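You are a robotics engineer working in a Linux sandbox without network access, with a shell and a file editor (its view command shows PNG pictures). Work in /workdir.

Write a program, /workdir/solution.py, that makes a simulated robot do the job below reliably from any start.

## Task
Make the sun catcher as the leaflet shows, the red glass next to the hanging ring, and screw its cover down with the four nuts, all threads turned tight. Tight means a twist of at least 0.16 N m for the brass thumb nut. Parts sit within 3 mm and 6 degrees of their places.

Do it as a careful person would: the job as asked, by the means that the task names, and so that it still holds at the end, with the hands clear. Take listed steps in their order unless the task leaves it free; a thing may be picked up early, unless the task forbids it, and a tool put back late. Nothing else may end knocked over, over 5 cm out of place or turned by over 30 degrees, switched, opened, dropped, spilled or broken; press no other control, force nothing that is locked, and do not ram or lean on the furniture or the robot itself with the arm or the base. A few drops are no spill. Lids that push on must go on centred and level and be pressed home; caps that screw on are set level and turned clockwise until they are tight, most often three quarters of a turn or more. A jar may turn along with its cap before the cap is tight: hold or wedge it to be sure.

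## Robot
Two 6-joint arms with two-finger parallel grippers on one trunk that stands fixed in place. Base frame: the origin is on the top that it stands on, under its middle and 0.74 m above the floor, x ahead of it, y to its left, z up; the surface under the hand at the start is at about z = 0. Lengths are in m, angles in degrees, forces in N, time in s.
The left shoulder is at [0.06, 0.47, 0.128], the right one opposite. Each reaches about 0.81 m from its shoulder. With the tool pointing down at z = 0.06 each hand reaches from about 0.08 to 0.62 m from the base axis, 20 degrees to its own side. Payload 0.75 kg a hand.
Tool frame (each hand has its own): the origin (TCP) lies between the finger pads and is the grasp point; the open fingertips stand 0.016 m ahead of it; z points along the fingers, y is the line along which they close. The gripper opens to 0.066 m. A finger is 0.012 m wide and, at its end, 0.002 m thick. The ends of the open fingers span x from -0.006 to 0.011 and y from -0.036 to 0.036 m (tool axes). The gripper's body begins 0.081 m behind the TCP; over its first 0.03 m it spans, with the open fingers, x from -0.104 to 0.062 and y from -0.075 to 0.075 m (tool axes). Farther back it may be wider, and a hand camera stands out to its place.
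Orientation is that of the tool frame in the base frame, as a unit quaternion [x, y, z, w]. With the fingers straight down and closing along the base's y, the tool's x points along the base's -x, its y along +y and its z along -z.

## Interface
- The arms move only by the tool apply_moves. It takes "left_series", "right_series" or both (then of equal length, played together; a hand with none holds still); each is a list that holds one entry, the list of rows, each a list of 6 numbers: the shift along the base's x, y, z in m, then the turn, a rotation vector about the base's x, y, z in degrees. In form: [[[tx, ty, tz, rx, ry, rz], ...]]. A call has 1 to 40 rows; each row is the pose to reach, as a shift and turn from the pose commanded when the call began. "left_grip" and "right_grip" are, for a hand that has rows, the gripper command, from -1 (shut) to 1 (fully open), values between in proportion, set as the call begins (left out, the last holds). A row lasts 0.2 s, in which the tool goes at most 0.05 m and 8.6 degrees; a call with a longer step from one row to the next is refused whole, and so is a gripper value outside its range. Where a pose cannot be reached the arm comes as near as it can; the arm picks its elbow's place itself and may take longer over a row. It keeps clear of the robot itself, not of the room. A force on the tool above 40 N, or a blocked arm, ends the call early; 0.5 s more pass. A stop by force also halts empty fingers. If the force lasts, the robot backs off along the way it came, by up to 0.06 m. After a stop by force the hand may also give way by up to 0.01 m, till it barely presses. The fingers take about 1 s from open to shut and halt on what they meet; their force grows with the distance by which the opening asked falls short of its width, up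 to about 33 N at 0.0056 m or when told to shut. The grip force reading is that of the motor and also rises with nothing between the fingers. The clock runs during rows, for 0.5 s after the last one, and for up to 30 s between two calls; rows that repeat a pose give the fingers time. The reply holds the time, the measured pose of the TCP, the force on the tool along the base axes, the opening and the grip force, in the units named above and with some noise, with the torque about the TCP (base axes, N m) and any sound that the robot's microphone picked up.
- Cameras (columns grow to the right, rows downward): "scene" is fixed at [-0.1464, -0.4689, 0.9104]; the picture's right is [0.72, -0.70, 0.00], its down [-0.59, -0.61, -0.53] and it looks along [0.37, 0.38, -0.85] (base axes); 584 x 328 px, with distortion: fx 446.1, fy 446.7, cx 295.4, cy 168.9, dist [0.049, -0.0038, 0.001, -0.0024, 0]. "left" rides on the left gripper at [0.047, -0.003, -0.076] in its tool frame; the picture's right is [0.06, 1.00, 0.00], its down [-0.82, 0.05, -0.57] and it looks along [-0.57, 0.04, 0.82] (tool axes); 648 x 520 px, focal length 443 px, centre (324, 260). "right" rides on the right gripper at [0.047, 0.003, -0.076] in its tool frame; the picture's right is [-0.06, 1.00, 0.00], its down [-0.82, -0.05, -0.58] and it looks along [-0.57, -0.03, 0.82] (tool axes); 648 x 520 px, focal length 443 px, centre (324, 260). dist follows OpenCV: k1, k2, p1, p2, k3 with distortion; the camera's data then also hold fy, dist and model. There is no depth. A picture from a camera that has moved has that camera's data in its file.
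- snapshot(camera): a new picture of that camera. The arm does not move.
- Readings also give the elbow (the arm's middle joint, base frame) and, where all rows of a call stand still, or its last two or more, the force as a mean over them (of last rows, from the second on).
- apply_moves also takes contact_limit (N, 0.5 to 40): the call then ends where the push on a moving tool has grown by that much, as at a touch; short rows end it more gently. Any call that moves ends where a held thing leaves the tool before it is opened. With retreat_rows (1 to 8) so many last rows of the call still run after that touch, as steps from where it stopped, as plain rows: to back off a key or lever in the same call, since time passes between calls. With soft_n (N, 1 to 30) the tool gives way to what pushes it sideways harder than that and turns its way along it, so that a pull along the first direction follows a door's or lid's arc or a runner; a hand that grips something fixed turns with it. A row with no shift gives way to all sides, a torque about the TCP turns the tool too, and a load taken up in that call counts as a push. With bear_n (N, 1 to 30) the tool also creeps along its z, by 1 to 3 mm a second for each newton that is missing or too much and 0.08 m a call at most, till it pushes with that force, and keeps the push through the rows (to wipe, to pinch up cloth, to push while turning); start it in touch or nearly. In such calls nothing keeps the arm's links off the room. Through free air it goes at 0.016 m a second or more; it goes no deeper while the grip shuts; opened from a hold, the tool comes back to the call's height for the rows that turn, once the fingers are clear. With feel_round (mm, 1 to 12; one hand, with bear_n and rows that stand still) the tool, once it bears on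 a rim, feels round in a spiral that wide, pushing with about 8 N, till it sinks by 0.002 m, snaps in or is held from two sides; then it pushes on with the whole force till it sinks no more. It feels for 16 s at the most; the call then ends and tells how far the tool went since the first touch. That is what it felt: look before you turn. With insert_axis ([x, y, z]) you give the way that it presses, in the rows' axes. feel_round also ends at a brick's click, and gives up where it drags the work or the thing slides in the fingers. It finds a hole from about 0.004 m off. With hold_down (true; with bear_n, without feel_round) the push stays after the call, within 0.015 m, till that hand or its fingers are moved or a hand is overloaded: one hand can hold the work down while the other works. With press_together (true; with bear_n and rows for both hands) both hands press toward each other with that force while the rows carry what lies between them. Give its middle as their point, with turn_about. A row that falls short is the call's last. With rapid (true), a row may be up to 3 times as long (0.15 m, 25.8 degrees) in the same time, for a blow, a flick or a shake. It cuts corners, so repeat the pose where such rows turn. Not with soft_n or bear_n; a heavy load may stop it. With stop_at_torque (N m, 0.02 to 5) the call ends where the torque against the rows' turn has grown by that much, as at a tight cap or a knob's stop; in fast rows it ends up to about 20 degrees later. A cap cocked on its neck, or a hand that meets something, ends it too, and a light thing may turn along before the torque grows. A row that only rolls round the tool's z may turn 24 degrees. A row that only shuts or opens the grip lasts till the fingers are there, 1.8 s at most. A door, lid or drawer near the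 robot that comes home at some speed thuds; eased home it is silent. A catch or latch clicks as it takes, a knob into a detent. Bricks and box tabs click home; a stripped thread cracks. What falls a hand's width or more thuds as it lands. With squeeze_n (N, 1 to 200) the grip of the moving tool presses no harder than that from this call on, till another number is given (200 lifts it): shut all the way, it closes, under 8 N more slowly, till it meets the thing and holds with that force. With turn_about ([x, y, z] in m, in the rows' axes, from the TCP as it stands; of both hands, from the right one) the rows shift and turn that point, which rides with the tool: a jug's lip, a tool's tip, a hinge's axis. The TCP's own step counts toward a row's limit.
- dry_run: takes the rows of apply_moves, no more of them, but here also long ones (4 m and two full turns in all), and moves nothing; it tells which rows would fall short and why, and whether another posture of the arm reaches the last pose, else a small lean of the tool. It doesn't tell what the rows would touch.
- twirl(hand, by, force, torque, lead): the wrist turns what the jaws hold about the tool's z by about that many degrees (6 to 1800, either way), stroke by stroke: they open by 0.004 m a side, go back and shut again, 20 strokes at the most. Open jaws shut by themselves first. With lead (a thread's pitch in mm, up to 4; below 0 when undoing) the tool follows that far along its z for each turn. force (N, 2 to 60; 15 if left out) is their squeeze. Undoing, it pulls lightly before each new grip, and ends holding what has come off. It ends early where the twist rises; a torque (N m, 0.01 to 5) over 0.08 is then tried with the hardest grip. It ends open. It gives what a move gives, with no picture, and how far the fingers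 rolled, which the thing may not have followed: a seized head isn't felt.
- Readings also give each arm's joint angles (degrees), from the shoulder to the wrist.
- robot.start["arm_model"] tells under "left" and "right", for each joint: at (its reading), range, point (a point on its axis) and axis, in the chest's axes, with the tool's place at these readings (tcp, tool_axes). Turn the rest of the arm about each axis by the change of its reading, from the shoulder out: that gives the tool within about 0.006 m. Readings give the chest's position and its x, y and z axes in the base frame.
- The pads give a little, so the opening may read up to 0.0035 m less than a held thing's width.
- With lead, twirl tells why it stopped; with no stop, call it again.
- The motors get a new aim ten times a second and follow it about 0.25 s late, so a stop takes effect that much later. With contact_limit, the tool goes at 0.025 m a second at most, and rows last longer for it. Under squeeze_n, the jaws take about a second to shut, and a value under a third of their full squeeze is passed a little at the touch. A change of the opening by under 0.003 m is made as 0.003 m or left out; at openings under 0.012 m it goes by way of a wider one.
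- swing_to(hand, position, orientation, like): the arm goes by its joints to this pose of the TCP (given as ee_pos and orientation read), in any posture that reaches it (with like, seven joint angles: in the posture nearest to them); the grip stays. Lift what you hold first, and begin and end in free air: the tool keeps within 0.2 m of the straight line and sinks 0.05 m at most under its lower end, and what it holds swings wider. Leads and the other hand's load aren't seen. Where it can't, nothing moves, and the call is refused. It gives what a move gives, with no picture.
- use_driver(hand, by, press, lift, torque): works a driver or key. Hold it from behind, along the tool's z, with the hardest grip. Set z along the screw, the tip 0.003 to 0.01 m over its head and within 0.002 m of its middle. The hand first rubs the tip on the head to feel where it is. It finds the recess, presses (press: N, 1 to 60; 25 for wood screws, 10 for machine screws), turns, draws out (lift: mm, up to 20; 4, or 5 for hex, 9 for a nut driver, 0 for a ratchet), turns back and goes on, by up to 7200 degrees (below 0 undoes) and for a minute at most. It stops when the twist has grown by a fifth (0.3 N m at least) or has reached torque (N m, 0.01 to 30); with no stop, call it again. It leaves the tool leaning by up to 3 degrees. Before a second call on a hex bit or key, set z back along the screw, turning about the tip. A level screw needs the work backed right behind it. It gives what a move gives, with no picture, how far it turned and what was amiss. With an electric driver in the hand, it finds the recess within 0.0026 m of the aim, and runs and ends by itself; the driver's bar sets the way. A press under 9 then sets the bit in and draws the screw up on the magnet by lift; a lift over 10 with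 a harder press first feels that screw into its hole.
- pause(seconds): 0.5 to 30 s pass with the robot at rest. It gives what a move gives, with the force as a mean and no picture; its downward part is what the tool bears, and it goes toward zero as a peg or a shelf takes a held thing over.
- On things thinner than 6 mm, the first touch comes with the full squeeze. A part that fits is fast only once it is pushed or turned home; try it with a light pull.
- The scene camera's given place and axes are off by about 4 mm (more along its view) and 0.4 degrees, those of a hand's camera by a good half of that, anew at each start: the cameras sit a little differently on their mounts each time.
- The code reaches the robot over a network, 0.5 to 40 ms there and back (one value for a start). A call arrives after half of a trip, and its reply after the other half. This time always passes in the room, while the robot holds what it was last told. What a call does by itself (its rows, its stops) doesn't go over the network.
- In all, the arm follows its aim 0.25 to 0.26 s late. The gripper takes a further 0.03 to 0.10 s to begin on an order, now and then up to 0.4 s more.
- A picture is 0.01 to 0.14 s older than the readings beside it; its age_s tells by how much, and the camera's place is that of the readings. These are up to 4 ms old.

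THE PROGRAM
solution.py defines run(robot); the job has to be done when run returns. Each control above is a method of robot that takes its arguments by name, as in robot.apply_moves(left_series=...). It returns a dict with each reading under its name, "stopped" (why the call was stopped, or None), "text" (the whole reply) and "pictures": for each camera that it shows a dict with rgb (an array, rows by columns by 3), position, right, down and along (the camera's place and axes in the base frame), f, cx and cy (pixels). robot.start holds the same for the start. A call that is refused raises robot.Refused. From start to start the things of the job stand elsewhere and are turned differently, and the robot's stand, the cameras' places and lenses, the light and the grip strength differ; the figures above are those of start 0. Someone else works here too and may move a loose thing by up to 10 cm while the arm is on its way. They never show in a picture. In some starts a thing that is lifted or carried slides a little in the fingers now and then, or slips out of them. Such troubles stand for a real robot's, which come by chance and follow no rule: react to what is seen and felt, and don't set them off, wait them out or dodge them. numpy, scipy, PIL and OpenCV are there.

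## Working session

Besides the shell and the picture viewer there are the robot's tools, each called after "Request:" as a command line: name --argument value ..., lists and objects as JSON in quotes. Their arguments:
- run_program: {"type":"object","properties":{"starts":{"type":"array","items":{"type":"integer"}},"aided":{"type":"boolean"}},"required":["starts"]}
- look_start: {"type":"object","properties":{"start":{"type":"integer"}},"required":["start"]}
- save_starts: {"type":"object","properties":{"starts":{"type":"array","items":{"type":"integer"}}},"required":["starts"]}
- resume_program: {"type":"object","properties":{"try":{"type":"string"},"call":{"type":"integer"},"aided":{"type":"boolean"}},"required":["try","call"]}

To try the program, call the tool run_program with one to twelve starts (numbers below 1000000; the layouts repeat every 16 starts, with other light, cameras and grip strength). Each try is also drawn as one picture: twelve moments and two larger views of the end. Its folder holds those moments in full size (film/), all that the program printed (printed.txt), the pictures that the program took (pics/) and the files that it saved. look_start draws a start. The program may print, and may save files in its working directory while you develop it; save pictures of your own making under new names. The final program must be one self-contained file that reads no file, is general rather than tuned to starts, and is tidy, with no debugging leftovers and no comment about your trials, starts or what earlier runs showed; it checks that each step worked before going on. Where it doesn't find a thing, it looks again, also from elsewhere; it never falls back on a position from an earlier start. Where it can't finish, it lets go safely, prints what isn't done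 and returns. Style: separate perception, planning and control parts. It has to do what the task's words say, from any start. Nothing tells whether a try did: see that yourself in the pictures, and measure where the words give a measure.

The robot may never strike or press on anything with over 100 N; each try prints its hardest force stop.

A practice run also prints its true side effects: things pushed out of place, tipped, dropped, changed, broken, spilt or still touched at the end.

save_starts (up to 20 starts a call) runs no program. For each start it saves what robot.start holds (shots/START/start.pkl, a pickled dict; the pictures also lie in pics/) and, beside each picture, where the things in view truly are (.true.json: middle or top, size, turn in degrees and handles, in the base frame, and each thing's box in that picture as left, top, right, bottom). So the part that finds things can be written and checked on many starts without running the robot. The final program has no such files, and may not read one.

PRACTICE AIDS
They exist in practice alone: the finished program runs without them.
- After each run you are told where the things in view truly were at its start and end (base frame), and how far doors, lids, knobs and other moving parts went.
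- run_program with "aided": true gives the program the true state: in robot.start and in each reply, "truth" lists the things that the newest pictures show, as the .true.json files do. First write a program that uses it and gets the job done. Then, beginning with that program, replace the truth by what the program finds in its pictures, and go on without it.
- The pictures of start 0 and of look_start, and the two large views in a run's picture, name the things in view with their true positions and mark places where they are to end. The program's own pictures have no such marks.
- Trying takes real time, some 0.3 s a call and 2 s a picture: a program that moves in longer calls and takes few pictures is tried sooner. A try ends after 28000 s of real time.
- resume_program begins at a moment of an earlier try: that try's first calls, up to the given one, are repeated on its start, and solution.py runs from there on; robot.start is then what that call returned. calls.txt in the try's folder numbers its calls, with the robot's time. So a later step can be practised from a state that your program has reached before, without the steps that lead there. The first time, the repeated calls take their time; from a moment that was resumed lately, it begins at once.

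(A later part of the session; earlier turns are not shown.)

View /workdir/dev/m0.png

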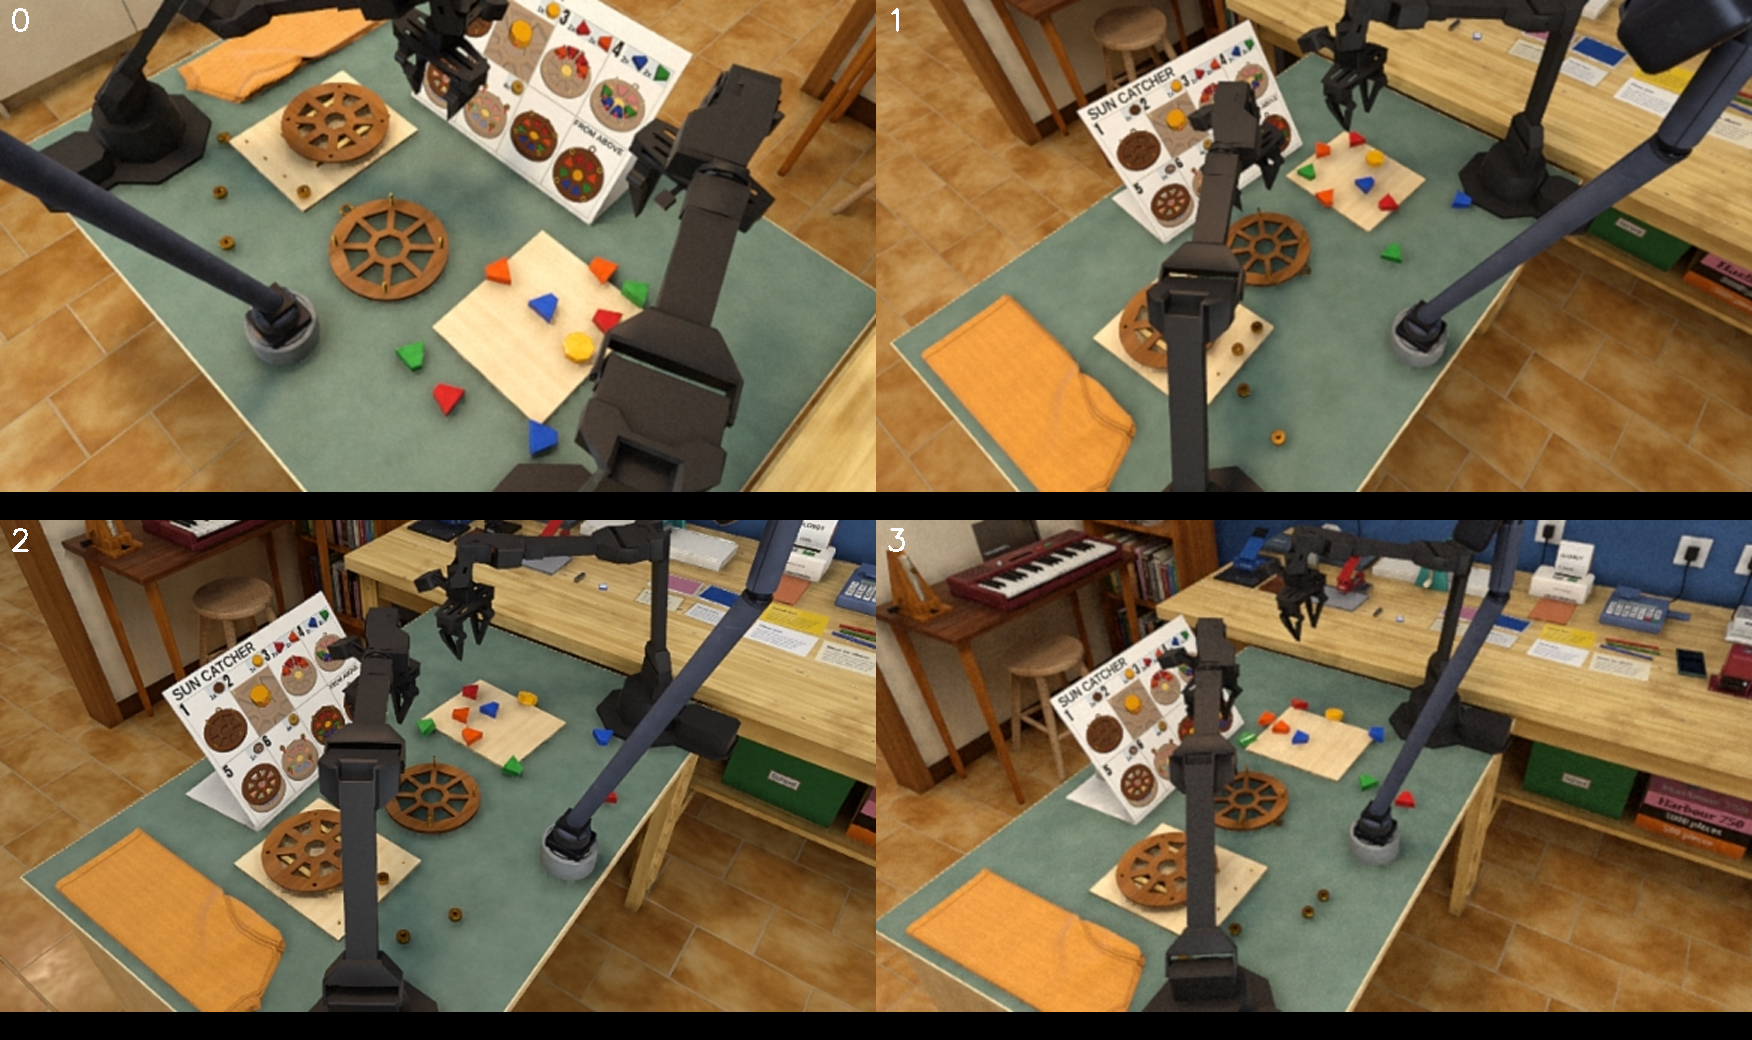

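View /workdir/dev/m1.png

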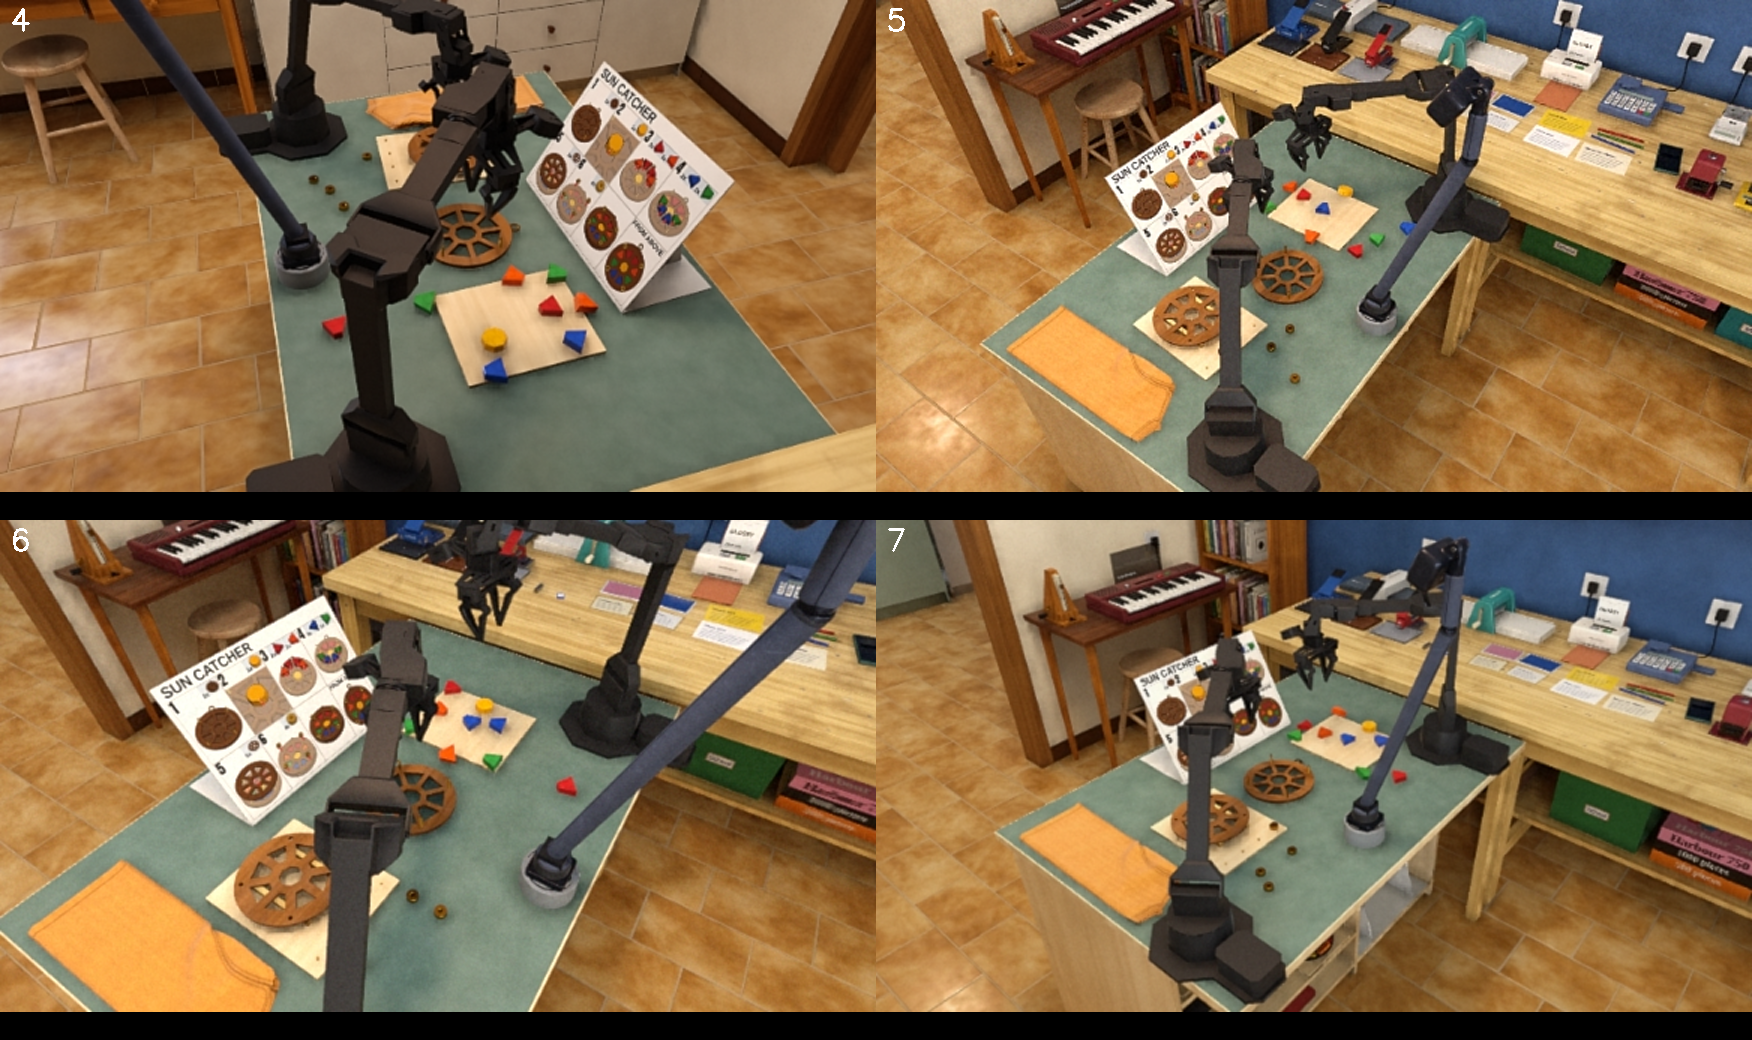

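View /workdir/dev/m2.png

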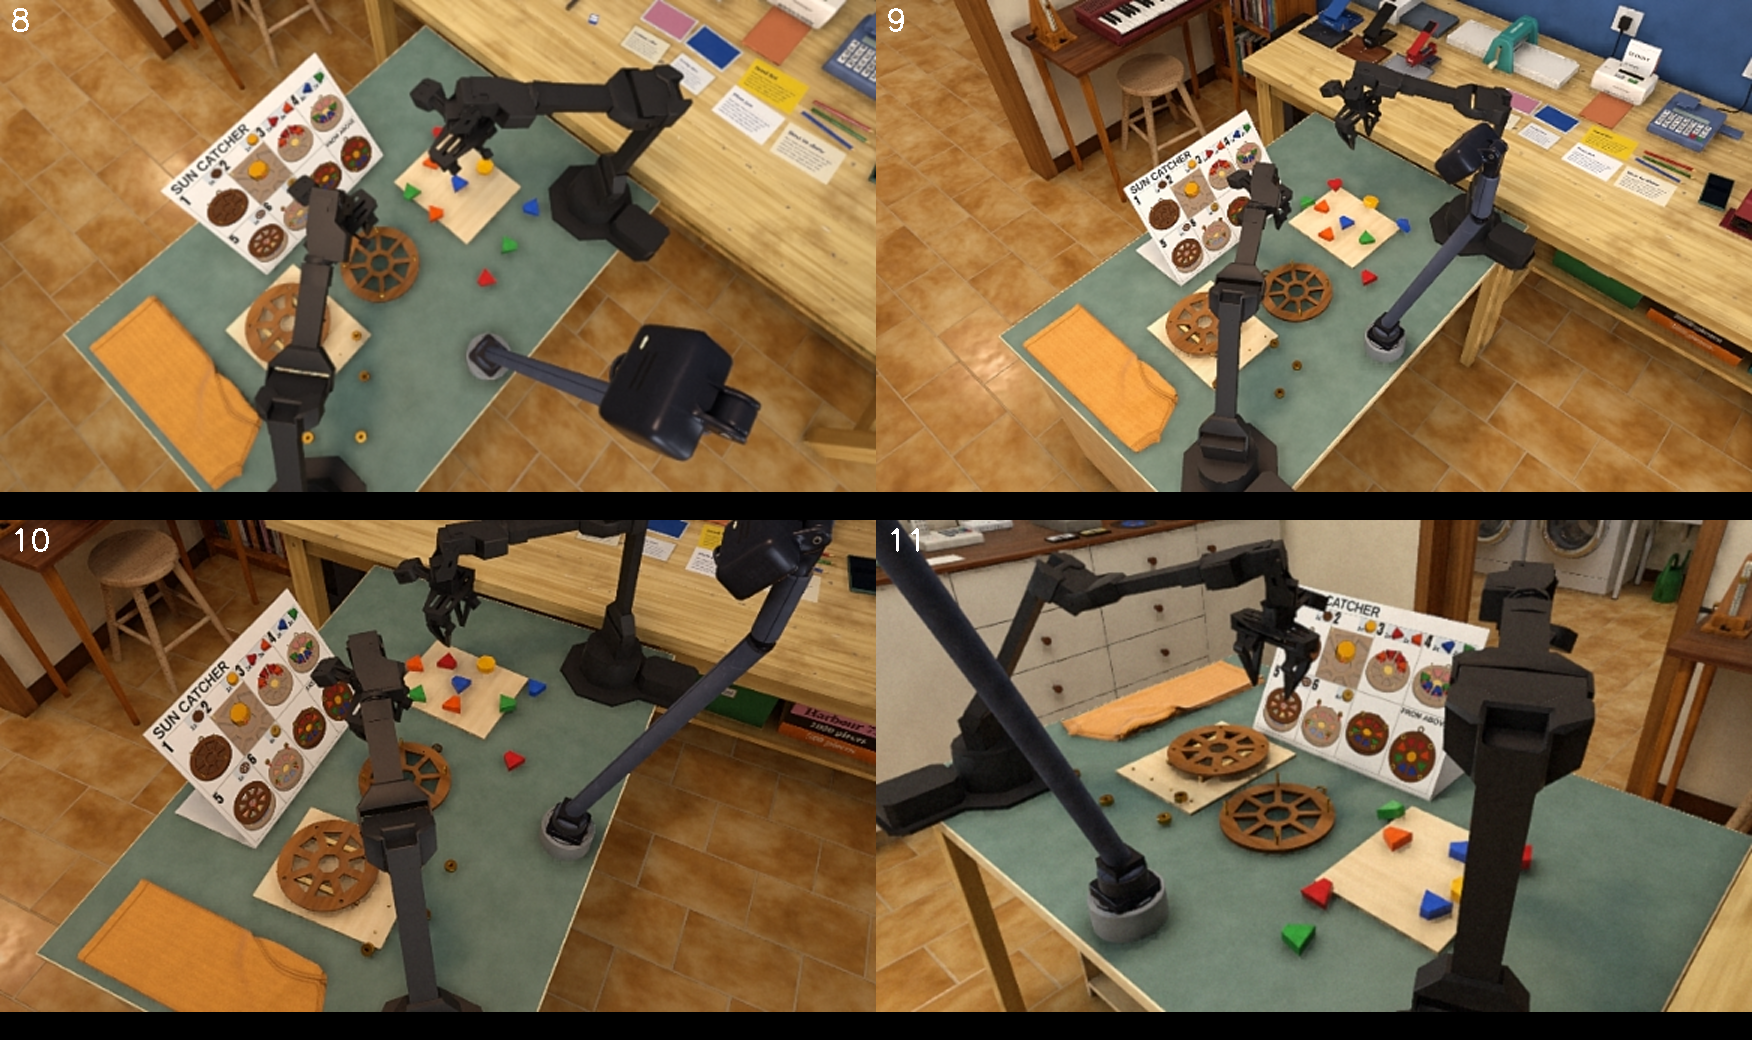

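View /workdir/dev/m3.png

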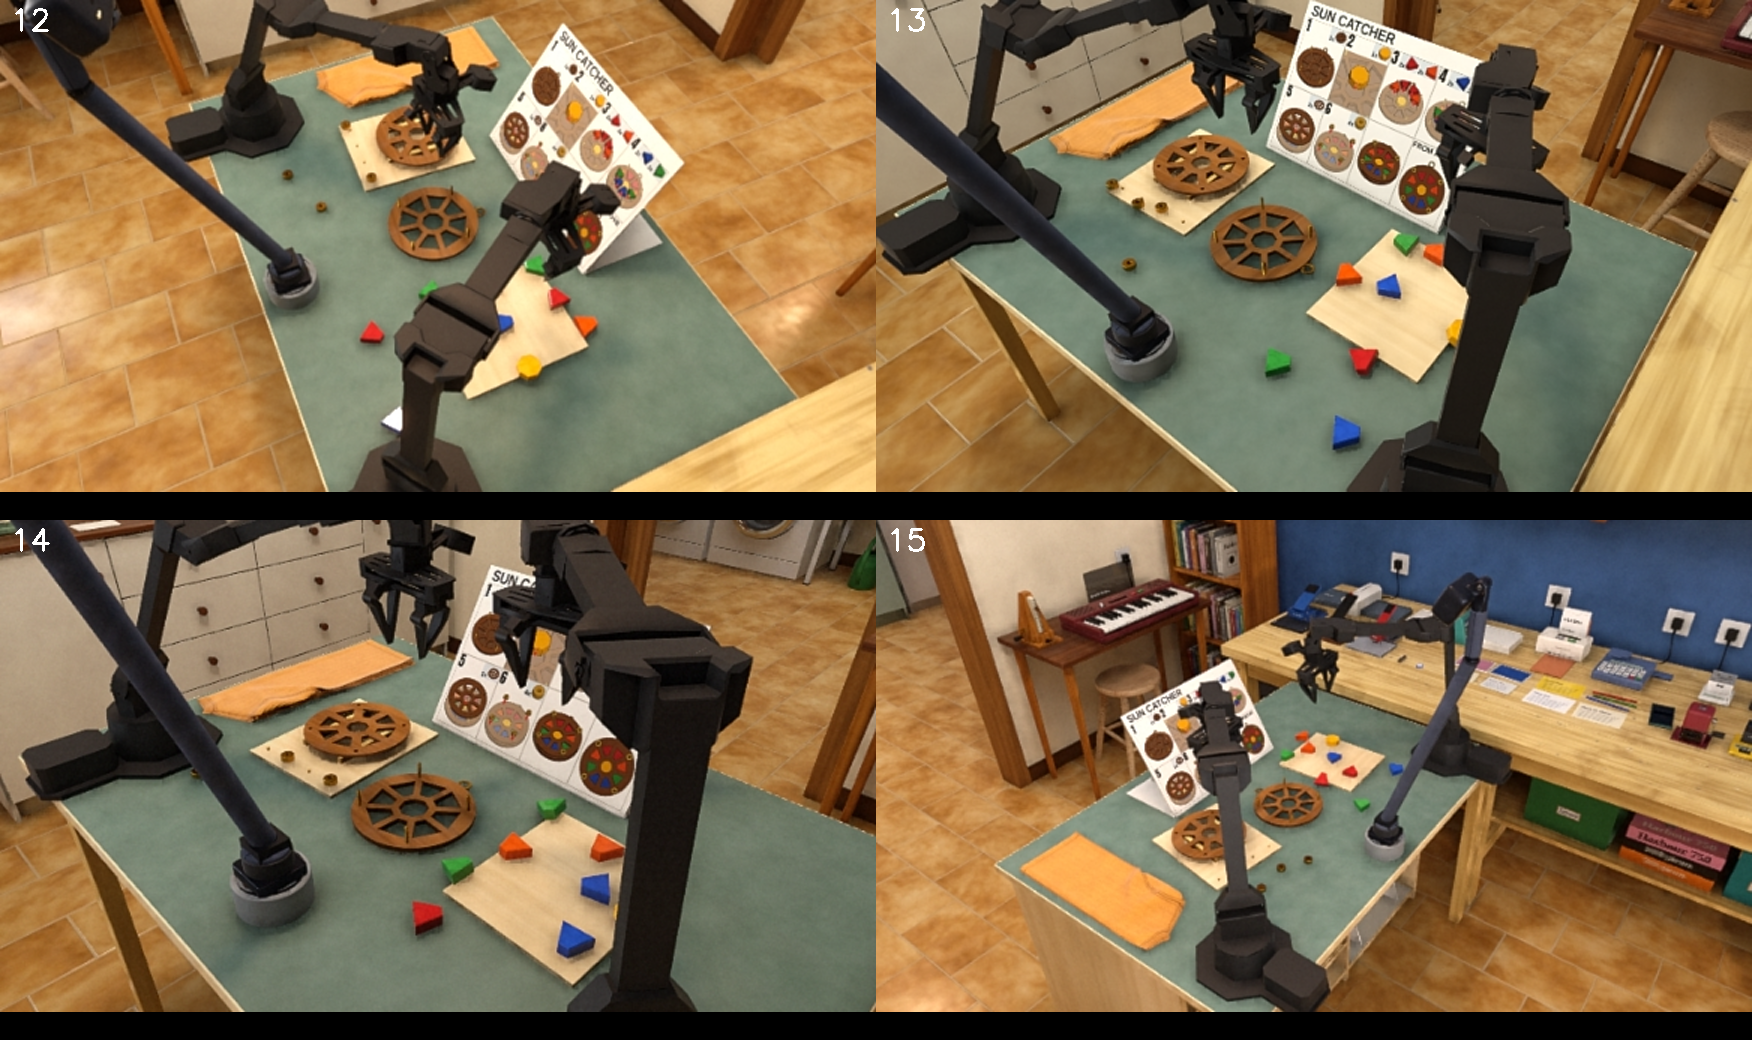

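```bash
cd /workdir; cat > dev/base0.py <<'E'
import numpy as np, cv2, pickle, time, os, sys
from scipy.spatial.transform import Rotation as Rot
def down(yaw=0,pitch=0):
    R0=np.array([[-1,0,0],[0,1,0],[0,0,-1.]])
    return Rot.from_euler('z',yaw,degrees=True).as_matrix()@Rot.from_euler('y',pitch,degrees=True).as_matrix()@R0
class Arm:
    def __init__(s,robot,side):
        s.r=robot;s.side=side
        s.p=np.array(robot.start[side+'_ee_pos']);s.R=Rot.from_quat(robot.start[side+'_orientation']).as_matrix()
    def go(s,p,R,grip=None,hold=2,step=0.04,verbose=True,**kw):
        d=np.array(p)-s.p; rv=Rot.from_matrix(R@s.R.T).as_rotvec(degrees=True)
        n=int(max(1,np.ceil(np.linalg.norm(d)/step),np.ceil(np.linalg.norm(rv)/8)))
        rows=[[*(d*i/n),*(rv*i/n)] for i in list(range(1,n+1))+[n]*hold]
        rows=[[float(v) for v in r] for r in rows]
        a={s.side+'_series':[rows]}
        if grip is not None:a[s.side+'_grip']=grip
        t=time.time()
        o=s.r.apply_moves(**a,**kw)
        s.p=np.array(p,float);s.R=R
        Rm=Rot.from_quat(o[s.side+'_orientation']).as_matrix()
        if verbose: print(s.side,'cmd',np.round(p,4),'err',np.round((np.array(o[s.side+'_ee_pos'])-p)*1000,1),np.round(Rot.from_matrix(Rm@R.T).as_rotvec(degrees=True),2),'F',o[s.side+'_wrist_force'],'stop',o['stopped'],'pics',list(o.get('pictures',{})),'clk',o['clock'],'rt %.1f'%(time.time()-t))
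        return o
E
cat dev/base0.py > solution.py; cat >> solution.py <<'E'
def run(robot):
    print(os.getcwd(), os.listdir('.'), dir(robot), os.path.exists('/workdir/dev'))
    L=Arm(robot,'left');R=Arm(robot,'right')
    log=[]
    def snap(a):
        t=time.time()
        o=robot.snapshot(camera=a.side); log.append(o); print('snap',time.time()-t,o.keys()); return o
    o=L.go([0.33,0.10,0.22],down(0,-25)); print(o['text']); print(o.keys()); o=snap(L); print(o['text'])
    L.go([0.36,-0.04,0.20],down(0,-25));snap(L)
    L.go([0.40,0.10,0.15],down(0,-25));snap(L)
    L.go([0.40,-0.06,0.12],down(0,-25));snap(L)
    L.go([0.16,0.014,0.15],down(0,0));snap(L)
    L.go([0.17,0.014,0.07],down(0,0));snap(L)
    L.go([0.17,0.014,0.15],down(0,35));snap(L)
    L.go([0.25,0.26,0.15],down(0,0));snap(L)
    L.go([0.27,0.26,0.15],down(0,35));snap(L)
    L.go([0.22,0.2,0.06],down(0,0));snap(L)
    L.go([0.17,0.179,0.04],down(0,0));snap(L)
    L.go([0.17,0.179,0.2],down(0,0))
    R.go([0.28,-0.25,0.15],down(0,0));snap(R)
    R.go([0.295,-0.243,0.05],down(0,0));snap(R)
    R.go([0.275,-0.32,0.05],down(0,0));snap(R)
    R.go([0.275,-0.32,0.15],down(0,0),grip=-1);snap(R)
    pickle.dump(log,open('log.pkl','wb'))
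E
```

```text
(no output)
```

Request:
run_program --starts '[0]' --aided true

```text
start 0: the program ran to its end; ended at 29 s after 31 calls; force stops 0; side effects: none; picture: runs/003_start0/film.png
truly, at the start (base frame, m): round pocket frame middle [0.208, 0.014, 0.02], turned 0.0 degrees; amber glass sun middle [0.285, -0.32, 0.017], turned -80.0 degrees; orange glass wedge middle [0.294, -0.152, 0.017], turned -37.0 degrees; red glass wedge middle [0.348, -0.32, 0.017], turned -79.0 degrees; red glass wedge middle [0.099, -0.236, 0.009], turned -82.0 degrees; orange glass wedge middle [0.416, -0.26, 0.016], turned -84.0 degrees; green glass wedge middle [0.106, -0.162, 0.009], turned 64.0 degrees; blue glass wedge middle [0.305, -0.243, 0.017], turned -180.0 degrees; blue glass wedge middle [0.152, -0.369, 0.012], turned 136.0 degrees; green glass wedge middle [0.42, -0.32, 0.015], turned -68.0 degrees; fretted cover middle [0.313, 0.26, 0.023], turned -90.0 degrees; brass thumb nut middle [0.154, 0.375, 0.008], turned -124.0 degrees; brass thumb nut middle [0.079, 0.28, 0.007], turned 77.0 degrees; brass thumb nut middle [0.029, 0.188, 0.007], turned -143.0 degrees; brass thumb nut middle [0.177, 0.179, 0.015], turned -90.0 degrees; sun catcher leaflet middle [0.567, 0.021, 0.133], turned -89.0 degrees
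truly, at the end (base frame, m): round pocket frame middle [0.208, 0.014, 0.02], turned 0.0 degrees; amber glass sun middle [0.285, -0.32, 0.017], turned -80.0 degrees; orange glass wedge middle [0.294, -0.152, 0.017], turned -37.0 degrees; red glass wedge middle [0.348, -0.32, 0.017], turned -79.0 degrees; red glass wedge middle [0.099, -0.236, 0.009], turned -82.0 degrees; green glass wedge middle [0.106, -0.162, 0.009], turned 64.0 degrees; blue glass wedge middle [0.305, -0.243, 0.017], turned -180.0 degrees; blue glass wedge middle [0.152, -0.369, 0.012], turned 136.0 degrees; green glass wedge middle [0.42, -0.32, 0.015], turned -68.0 degrees; fretted cover middle [0.313, 0.26, 0.023], turned -90.0 degrees; brass thumb nut middle [0.154, 0.375, 0.008], turned -124.0 degrees; brass thumb nut middle [0.079, 0.28, 0.007], turned 77.0 degrees; brass thumb nut middle [0.029, 0.188, 0.007], turned -143.0 degrees; brass thumb nut middle [0.177, 0.179, 0.015], turned -90.0 degrees; slab glass board middle [0.285, -0.25, 0.004], turned -90.0 degrees; fretwork board middle [0.285, 0.26, 0.01], turned -90.0 degrees
p 0.4209592342376709 dict_keys(['stopped', 'text', 'taken', 'truth', 'pictures'])
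left cmd [0.16  0.014 0.15 ] err [-0.8  4.1 -2.8] [ 0.69 -0.57 -0.46] F [4.5, -14.3, 1.6] stop None pics [] clk 9.8 rt 1.6
snap 0.4789731502532959 dict_keys(['stopped', 'text', 'taken', 'truth', 'pictures'])
left cmd [0.17  0.014 0.07 ] err [-1.3  3.1  8.4] [-0.57 -0.8  -0.11] F [-0.3, -1.6, 4.4] stop None pics [] clk 11.3 rt 1.0
snap 0.5373420715332031 dict_keys(['stopped', 'text', 'taken', 'truth', 'pictures'])
left cmd [0.17  0.014 0.15 ] err [-2.7  4.8  4. ] [ 0.46 -0.81  0.7 ] F [-7.0, 12.5, -2.3] stop None pics [] clk 13.3 rt 1.3
snap 0.44541239738464355 dict_keys(['stopped', 'text', 'taken', 'truth', 'pictures'])
left cmd [0.25 0.26 0.15] err [-3.3  2.9  8.1] [-0.46  0.11  0.11] F [5.3, -7.9, 2.0] stop None pics [] clk 15.7 rt 1.5
snap 0.437929630279541 dict_keys(['stopped', 'text', 'taken', 'truth', 'pictures'])
left cmd [0.27 0.26 0.15] err [-5.6  4.9  8.1] [-0.12 -0.2   0.76] F [-8.6, 4.2, -2.5] stop None pics [] clk 17.6 rt 1.3
snap 0.5769569873809814 dict_keys(['stopped', 'text', 'taken', 'truth', 'pictures'])
left cmd [0.22 0.2  0.06] err [-2.   7.3  5. ] [-0.46 -0.11 -0.11] F [5.6, -7.1, 0.0] stop None pics [] clk 19.6 rt 1.5
snap 0.424999475479126 dict_keys(['stopped', 'text', 'taken', 'truth', 'pictures'])
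left cmd [0.17  0.179 0.04 ] err [-0.2  7.8 12.6] [-1.26 -0.69 -0.23] F [1.2, -0.6, 3.2] stop None pics [] clk 21.0 rt 1.1
snap 0.42673683166503906 dict_keys(['stopped', 'text', 'taken', 'truth', 'pictures'])
left cmd [0.17  0.179 0.2  ] err [-1.9  9.2  0.7] [ 0.46 -0.11 -0.23] F [-0.4, 0.0, -5.5] stop None pics [] clk 22.8 rt 1.4
right cmd [ 0.28 -0.25  0.15] err [0.3 1.1 2.9] [ 0.11 -0.57  0.11] F [1.9, -0.5, 3.8] stop None pics [] clk 24.7 rt 1.7
snap 0.43793368339538574 dict_keys(['stopped', 'text', 'taken', 'truth', 'pictures'])
right cmd [ 0.295 -0.243  0.05 ] err [-3.9 -1.5  6.2] [ 0.23 -0.8   0.23] F [0.5, 2.3, 4.1] stop None pics [] clk 26.3 rt 1.2
snap 0.4671626091003418 dict_keys(['stopped', 'text', 'taken', 'truth', 'pictures'])
right cmd [ 0.275 -0.32   0.05 ] err [-3.3 -0.4 -0.6] [-0.34 -0.11  0.23] F [5.8, 5.0, -1.6] stop None pics [] clk 27.7 rt 1.0
snap 0.4385366439819336 dict_keys(['stopped', 'text', 'taken', 'truth', 'pictures'])
right cmd [ 0.275 -0.32   0.15 ] err [-3.4 -0.1 -3.6] [-0.46  0.23  0.46] F [-0.4, 0.7, -5.9] stop None pics [] clk 29.2 rt 1.2
snap 0.8070201873779297 dict_keys(['stopped', 'text', 'taken', 'truth', 'pictures'])
```

```bash
cd /workdir; ls runs/003_start0 runs/003_start0/*/; head -c 3500 runs/003_start0/printed.txt; cat runs/003_start0/calls.txt | head
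```

```text
runs/003_start0:
calls.txt
film
film.png
log.pkl
pics
printed.txt
solution.py

runs/003_start0/film/:
00_0s.png
01_5s.png
02_5s.png
03_11s.png
04_11s.png
05_18s.png
06_18s.png
07_23s.png
08_23s.png
09_29s.png
10_29s.png
11_29s.png

runs/003_start0/pics/:
000_left.json
000_left.png
000_right.json
000_right.png
000_scene.json
000_scene.png
002_left.json
002_left.png
004_left.json
004_left.png
007_left.json
007_left.png
009_left.json
009_left.png
011_left.json
011_left.png
014_left.json
014_left.png
016_left.json
016_left.png
018_left.json
018_left.png
021_left.json
021_left.png
023_left.json
023_left.png
025_left.json
025_left.png
029_right.json
029_right.png
031_right.json
031_right.png
033_right.json
033_right.png
036_right.json
036_right.png
/workdir/runs/003_start0 ['.link', 'solution.py', 'printed.txt', 'pics'] ['Refused', '__class__', '__copy__', '__deepcopy__', '__delattr__', '__dict__', '__dir__', '__doc__', '__eq__', '__firstlineno__', '__format__', '__ge__', '__getattr__', '__getattribute__', '__getstate__', '__gt__', '__hash__', '__init__', '__init_subclass__', '__le__', '__lt__', '__module__', '__ne__', '__new__', '__reduce__', '__reduce_ex__', '__repr__', '__setattr__', '__sizeof__', '__static_attributes__', '__str__', '__subclasshook__', '__weakref__', '_answer', '_n', 'start'] True
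left cmd [0.33 0.1  0.22] err [-0.2  0.5 -2.7] [ 0.4   0.18 -0.73] F [6.0, -11.6, 4.5] stop None pics [] clk 1.8 rt 1.2
clock: 1.8
left_ee_pos: [0.3298, 0.1005, 0.2173]
left_orientation: [0.007, 0.977, 0.002, 0.215]
left_wrist_force: [6.0, -11.6, 4.5]
left_mean force: [5.82, -10.52, 3.03]
left_ft_torque: [0.1, 0.16, -0.05]
left_grip_width: 0.066
left_grip_force: 0.0
left_joint angles: [63.3, 10.7, 0.0, 81.9, -22.6, 76.8, 65.6]
left_elbow: [0.1111, 0.3677, 0.4122]
right_ee_pos: [0.3596, -0.3324, 0.2704]
right_orientation: [0.0, 1.0, -0.004, -0.008]
right_wrist_force: [1.2, 1.1, -0.2]
right_mean force: [0.98, 0.22, 0.52]
right_ft_torque: [0.03, 0.08, 0.02]
right_grip_width: 0.066
right_grip_force: 0.1
right_joint angles: [24.7, -4.5, 0.0, 87.1, -0.1, 98.5, 24.6]
right_elbow: [0.093, -0.4551, 0.4319]
left joints allow a turn about the tool's z of: [240.0, -110.0]
chest position: [-0.0002, -0.0001, 0.1278]
chest axes: [[1.0, 0.0, 0.0], [0.0, 1.0, 0.0], [0.0, 0.0, 1.0]]
dict_keys(['stopped', 'text', 'clock', 'left_ee_pos', 'left_orientation', 'left_wrist_force', 'left_mean force', 'left_ft_torque', 'left_grip_width', 'left_grip_force', 'left_joint angles', 'left_elbow', 'right_ee_pos', 'right_orientation', 'right_wrist_force', 'right_mean force', 'right_ft_torque', 'right_grip_width', 'right_grip_force', 'right_joint angles', 'right_elbow', "left joints allow a turn about the tool's z of", 'chest position', 'chest axes', 'truth', 'pictures'])
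snap 0.5895428657531738 dict_keys(['stopped', 'text', 'taken', 'truth', 'pictures'])
taken
left cmd [ 0.36 -0.04  0.2 ] err [ 1.2  6.5 -1.4] [ 0.43  0.18 -0.37] F [-6.4, 14.3, -4.0] stop None pics [] clk 3.2 rt 1.0
snap 0.4273250102996826 dict_keys(['stopped', 'text', 'taken', 'truth', 'pictures'])
left cmd [0.4  0.1  0.15] err [-2.7 -0.9 -2.9] [ 0.41  0.29 -0.26] F [7.7, -11.1, 0.9] stop None pics [] clk 5.3 rt 1.4
snap 0.521045446395874 dict_keys(['stopped', 'text', 'taken', 'truth', 'pictures'])
left cmd [ 0.4  -0.06  0.12] err [-2.1  7.1 -4.6] [ 0.05 -0.07 -0.22] F [-4.3, 10.9, -0.6] stop None pics [] clk 7.4 rt 1.3
snap 0.4209592342376709 dict_keys(['stopped', 'text', 'taken', 'truth', 'pictures'])
left cmd [0.16  0.014 0.15 ] err [-0.8  4.1 -2.8] [ 0.69 -0.57 -0.46] F [4.5, -14.3, 1.6] stop None pics [] clk 9.8 rt 1.6
snap 0.4789731502532959 dict_keys(['stopped', 'text', 'taken', 'truth', 'pictures'])
left cmd [0.17  0.014 0.07 ] err [-1.3  3.1  8.4] [-0.57 -0.8  -0.11] F [-0.3, -1.6, 4.4] stop None pics [] clk 11.3 rt 1.0
snap 0.5373420715332031 dict_keys(['stopped', 'text', 'taken', 'truth', 'pictures'])
left cmd [0.17  0.014 0.15 ] err [-2.7  4.8  4. ] [ 0.46 -0.81  0.7 ] F [-7.0, 12.5, -2.3] stop None pics [] clk 13.3 rt 1.3
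snap 0.44541239738464355 dict_keys(['stopped', 'text', 'taken', 'truth', 'pictures'])
left cmd [0.25 0.26 0.15] err [-3.3  2.9  8.1] [-0.46  0.11  0.11] F [5.3, -7.9, 2.0] stop None pics [] clk 15.7 rt 1.5
snap 0.43792961 1.8 s apply_moves
2 1.8 s snapshot
3 3.2 s apply_moves
4 3.3 s snapshot
5 5.3 s apply_moves
6 5.3 s snapshot
7 7.4 s apply_moves
8 7.4 s snapshot
9 9.8 s apply_moves
10 9.8 s snapshot
```

```bash
cd /workdir; cat > dev/grid.py <<'E'
import sys,cv2,numpy as np
out=sys.argv[1]; cols=int(sys.argv[2]); sc=float(sys.argv[3]); fs=sys.argv[4:]
ims=[]
for f in fs:
    im=cv2.imread(f); im=cv2.resize(im,None,fx=sc,fy=sc,interpolation=cv2.INTER_CUBIC if sc>1 else cv2.INTER_AREA)
    cv2.putText(im,f.split('/')[-1][:-4],(5,18),0,0.55,(255,255,255),2);cv2.putText(im,f.split('/')[-1][:-4],(5,18),0,0.55,(255,0,255),1)
    ims.append(im)
h=max(i.shape[0] for i in ims);w=max(i.shape[1] for i in ims)
rows=(len(ims)+cols-1)//cols
c=np.zeros((rows*h,cols*w,3),np.uint8)
for k,i in enumerate(ims): c[k//cols*h:k//cols*h+i.shape[0],k%cols*w:k%cols*w+i.shape[1]]=i
cv2.imwrite(out,c)
E
P=runs/003_start0/pics; python3 dev/grid.py dev/a.png 2 1.3 $P/00{2,4,7,9}_left.png;  python3 dev/grid.py dev/b.png 2 1.3 $P/0{11,14,16,18}_left.png; python3 dev/grid.py dev/c.png 2 1.3 $P/0{21,23,25}_left.png $P/029_right.png;  python3 dev/grid.py dev/d.png 3 1 $P/03{1,3,6}_right.png
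```

```text
(no output)
```

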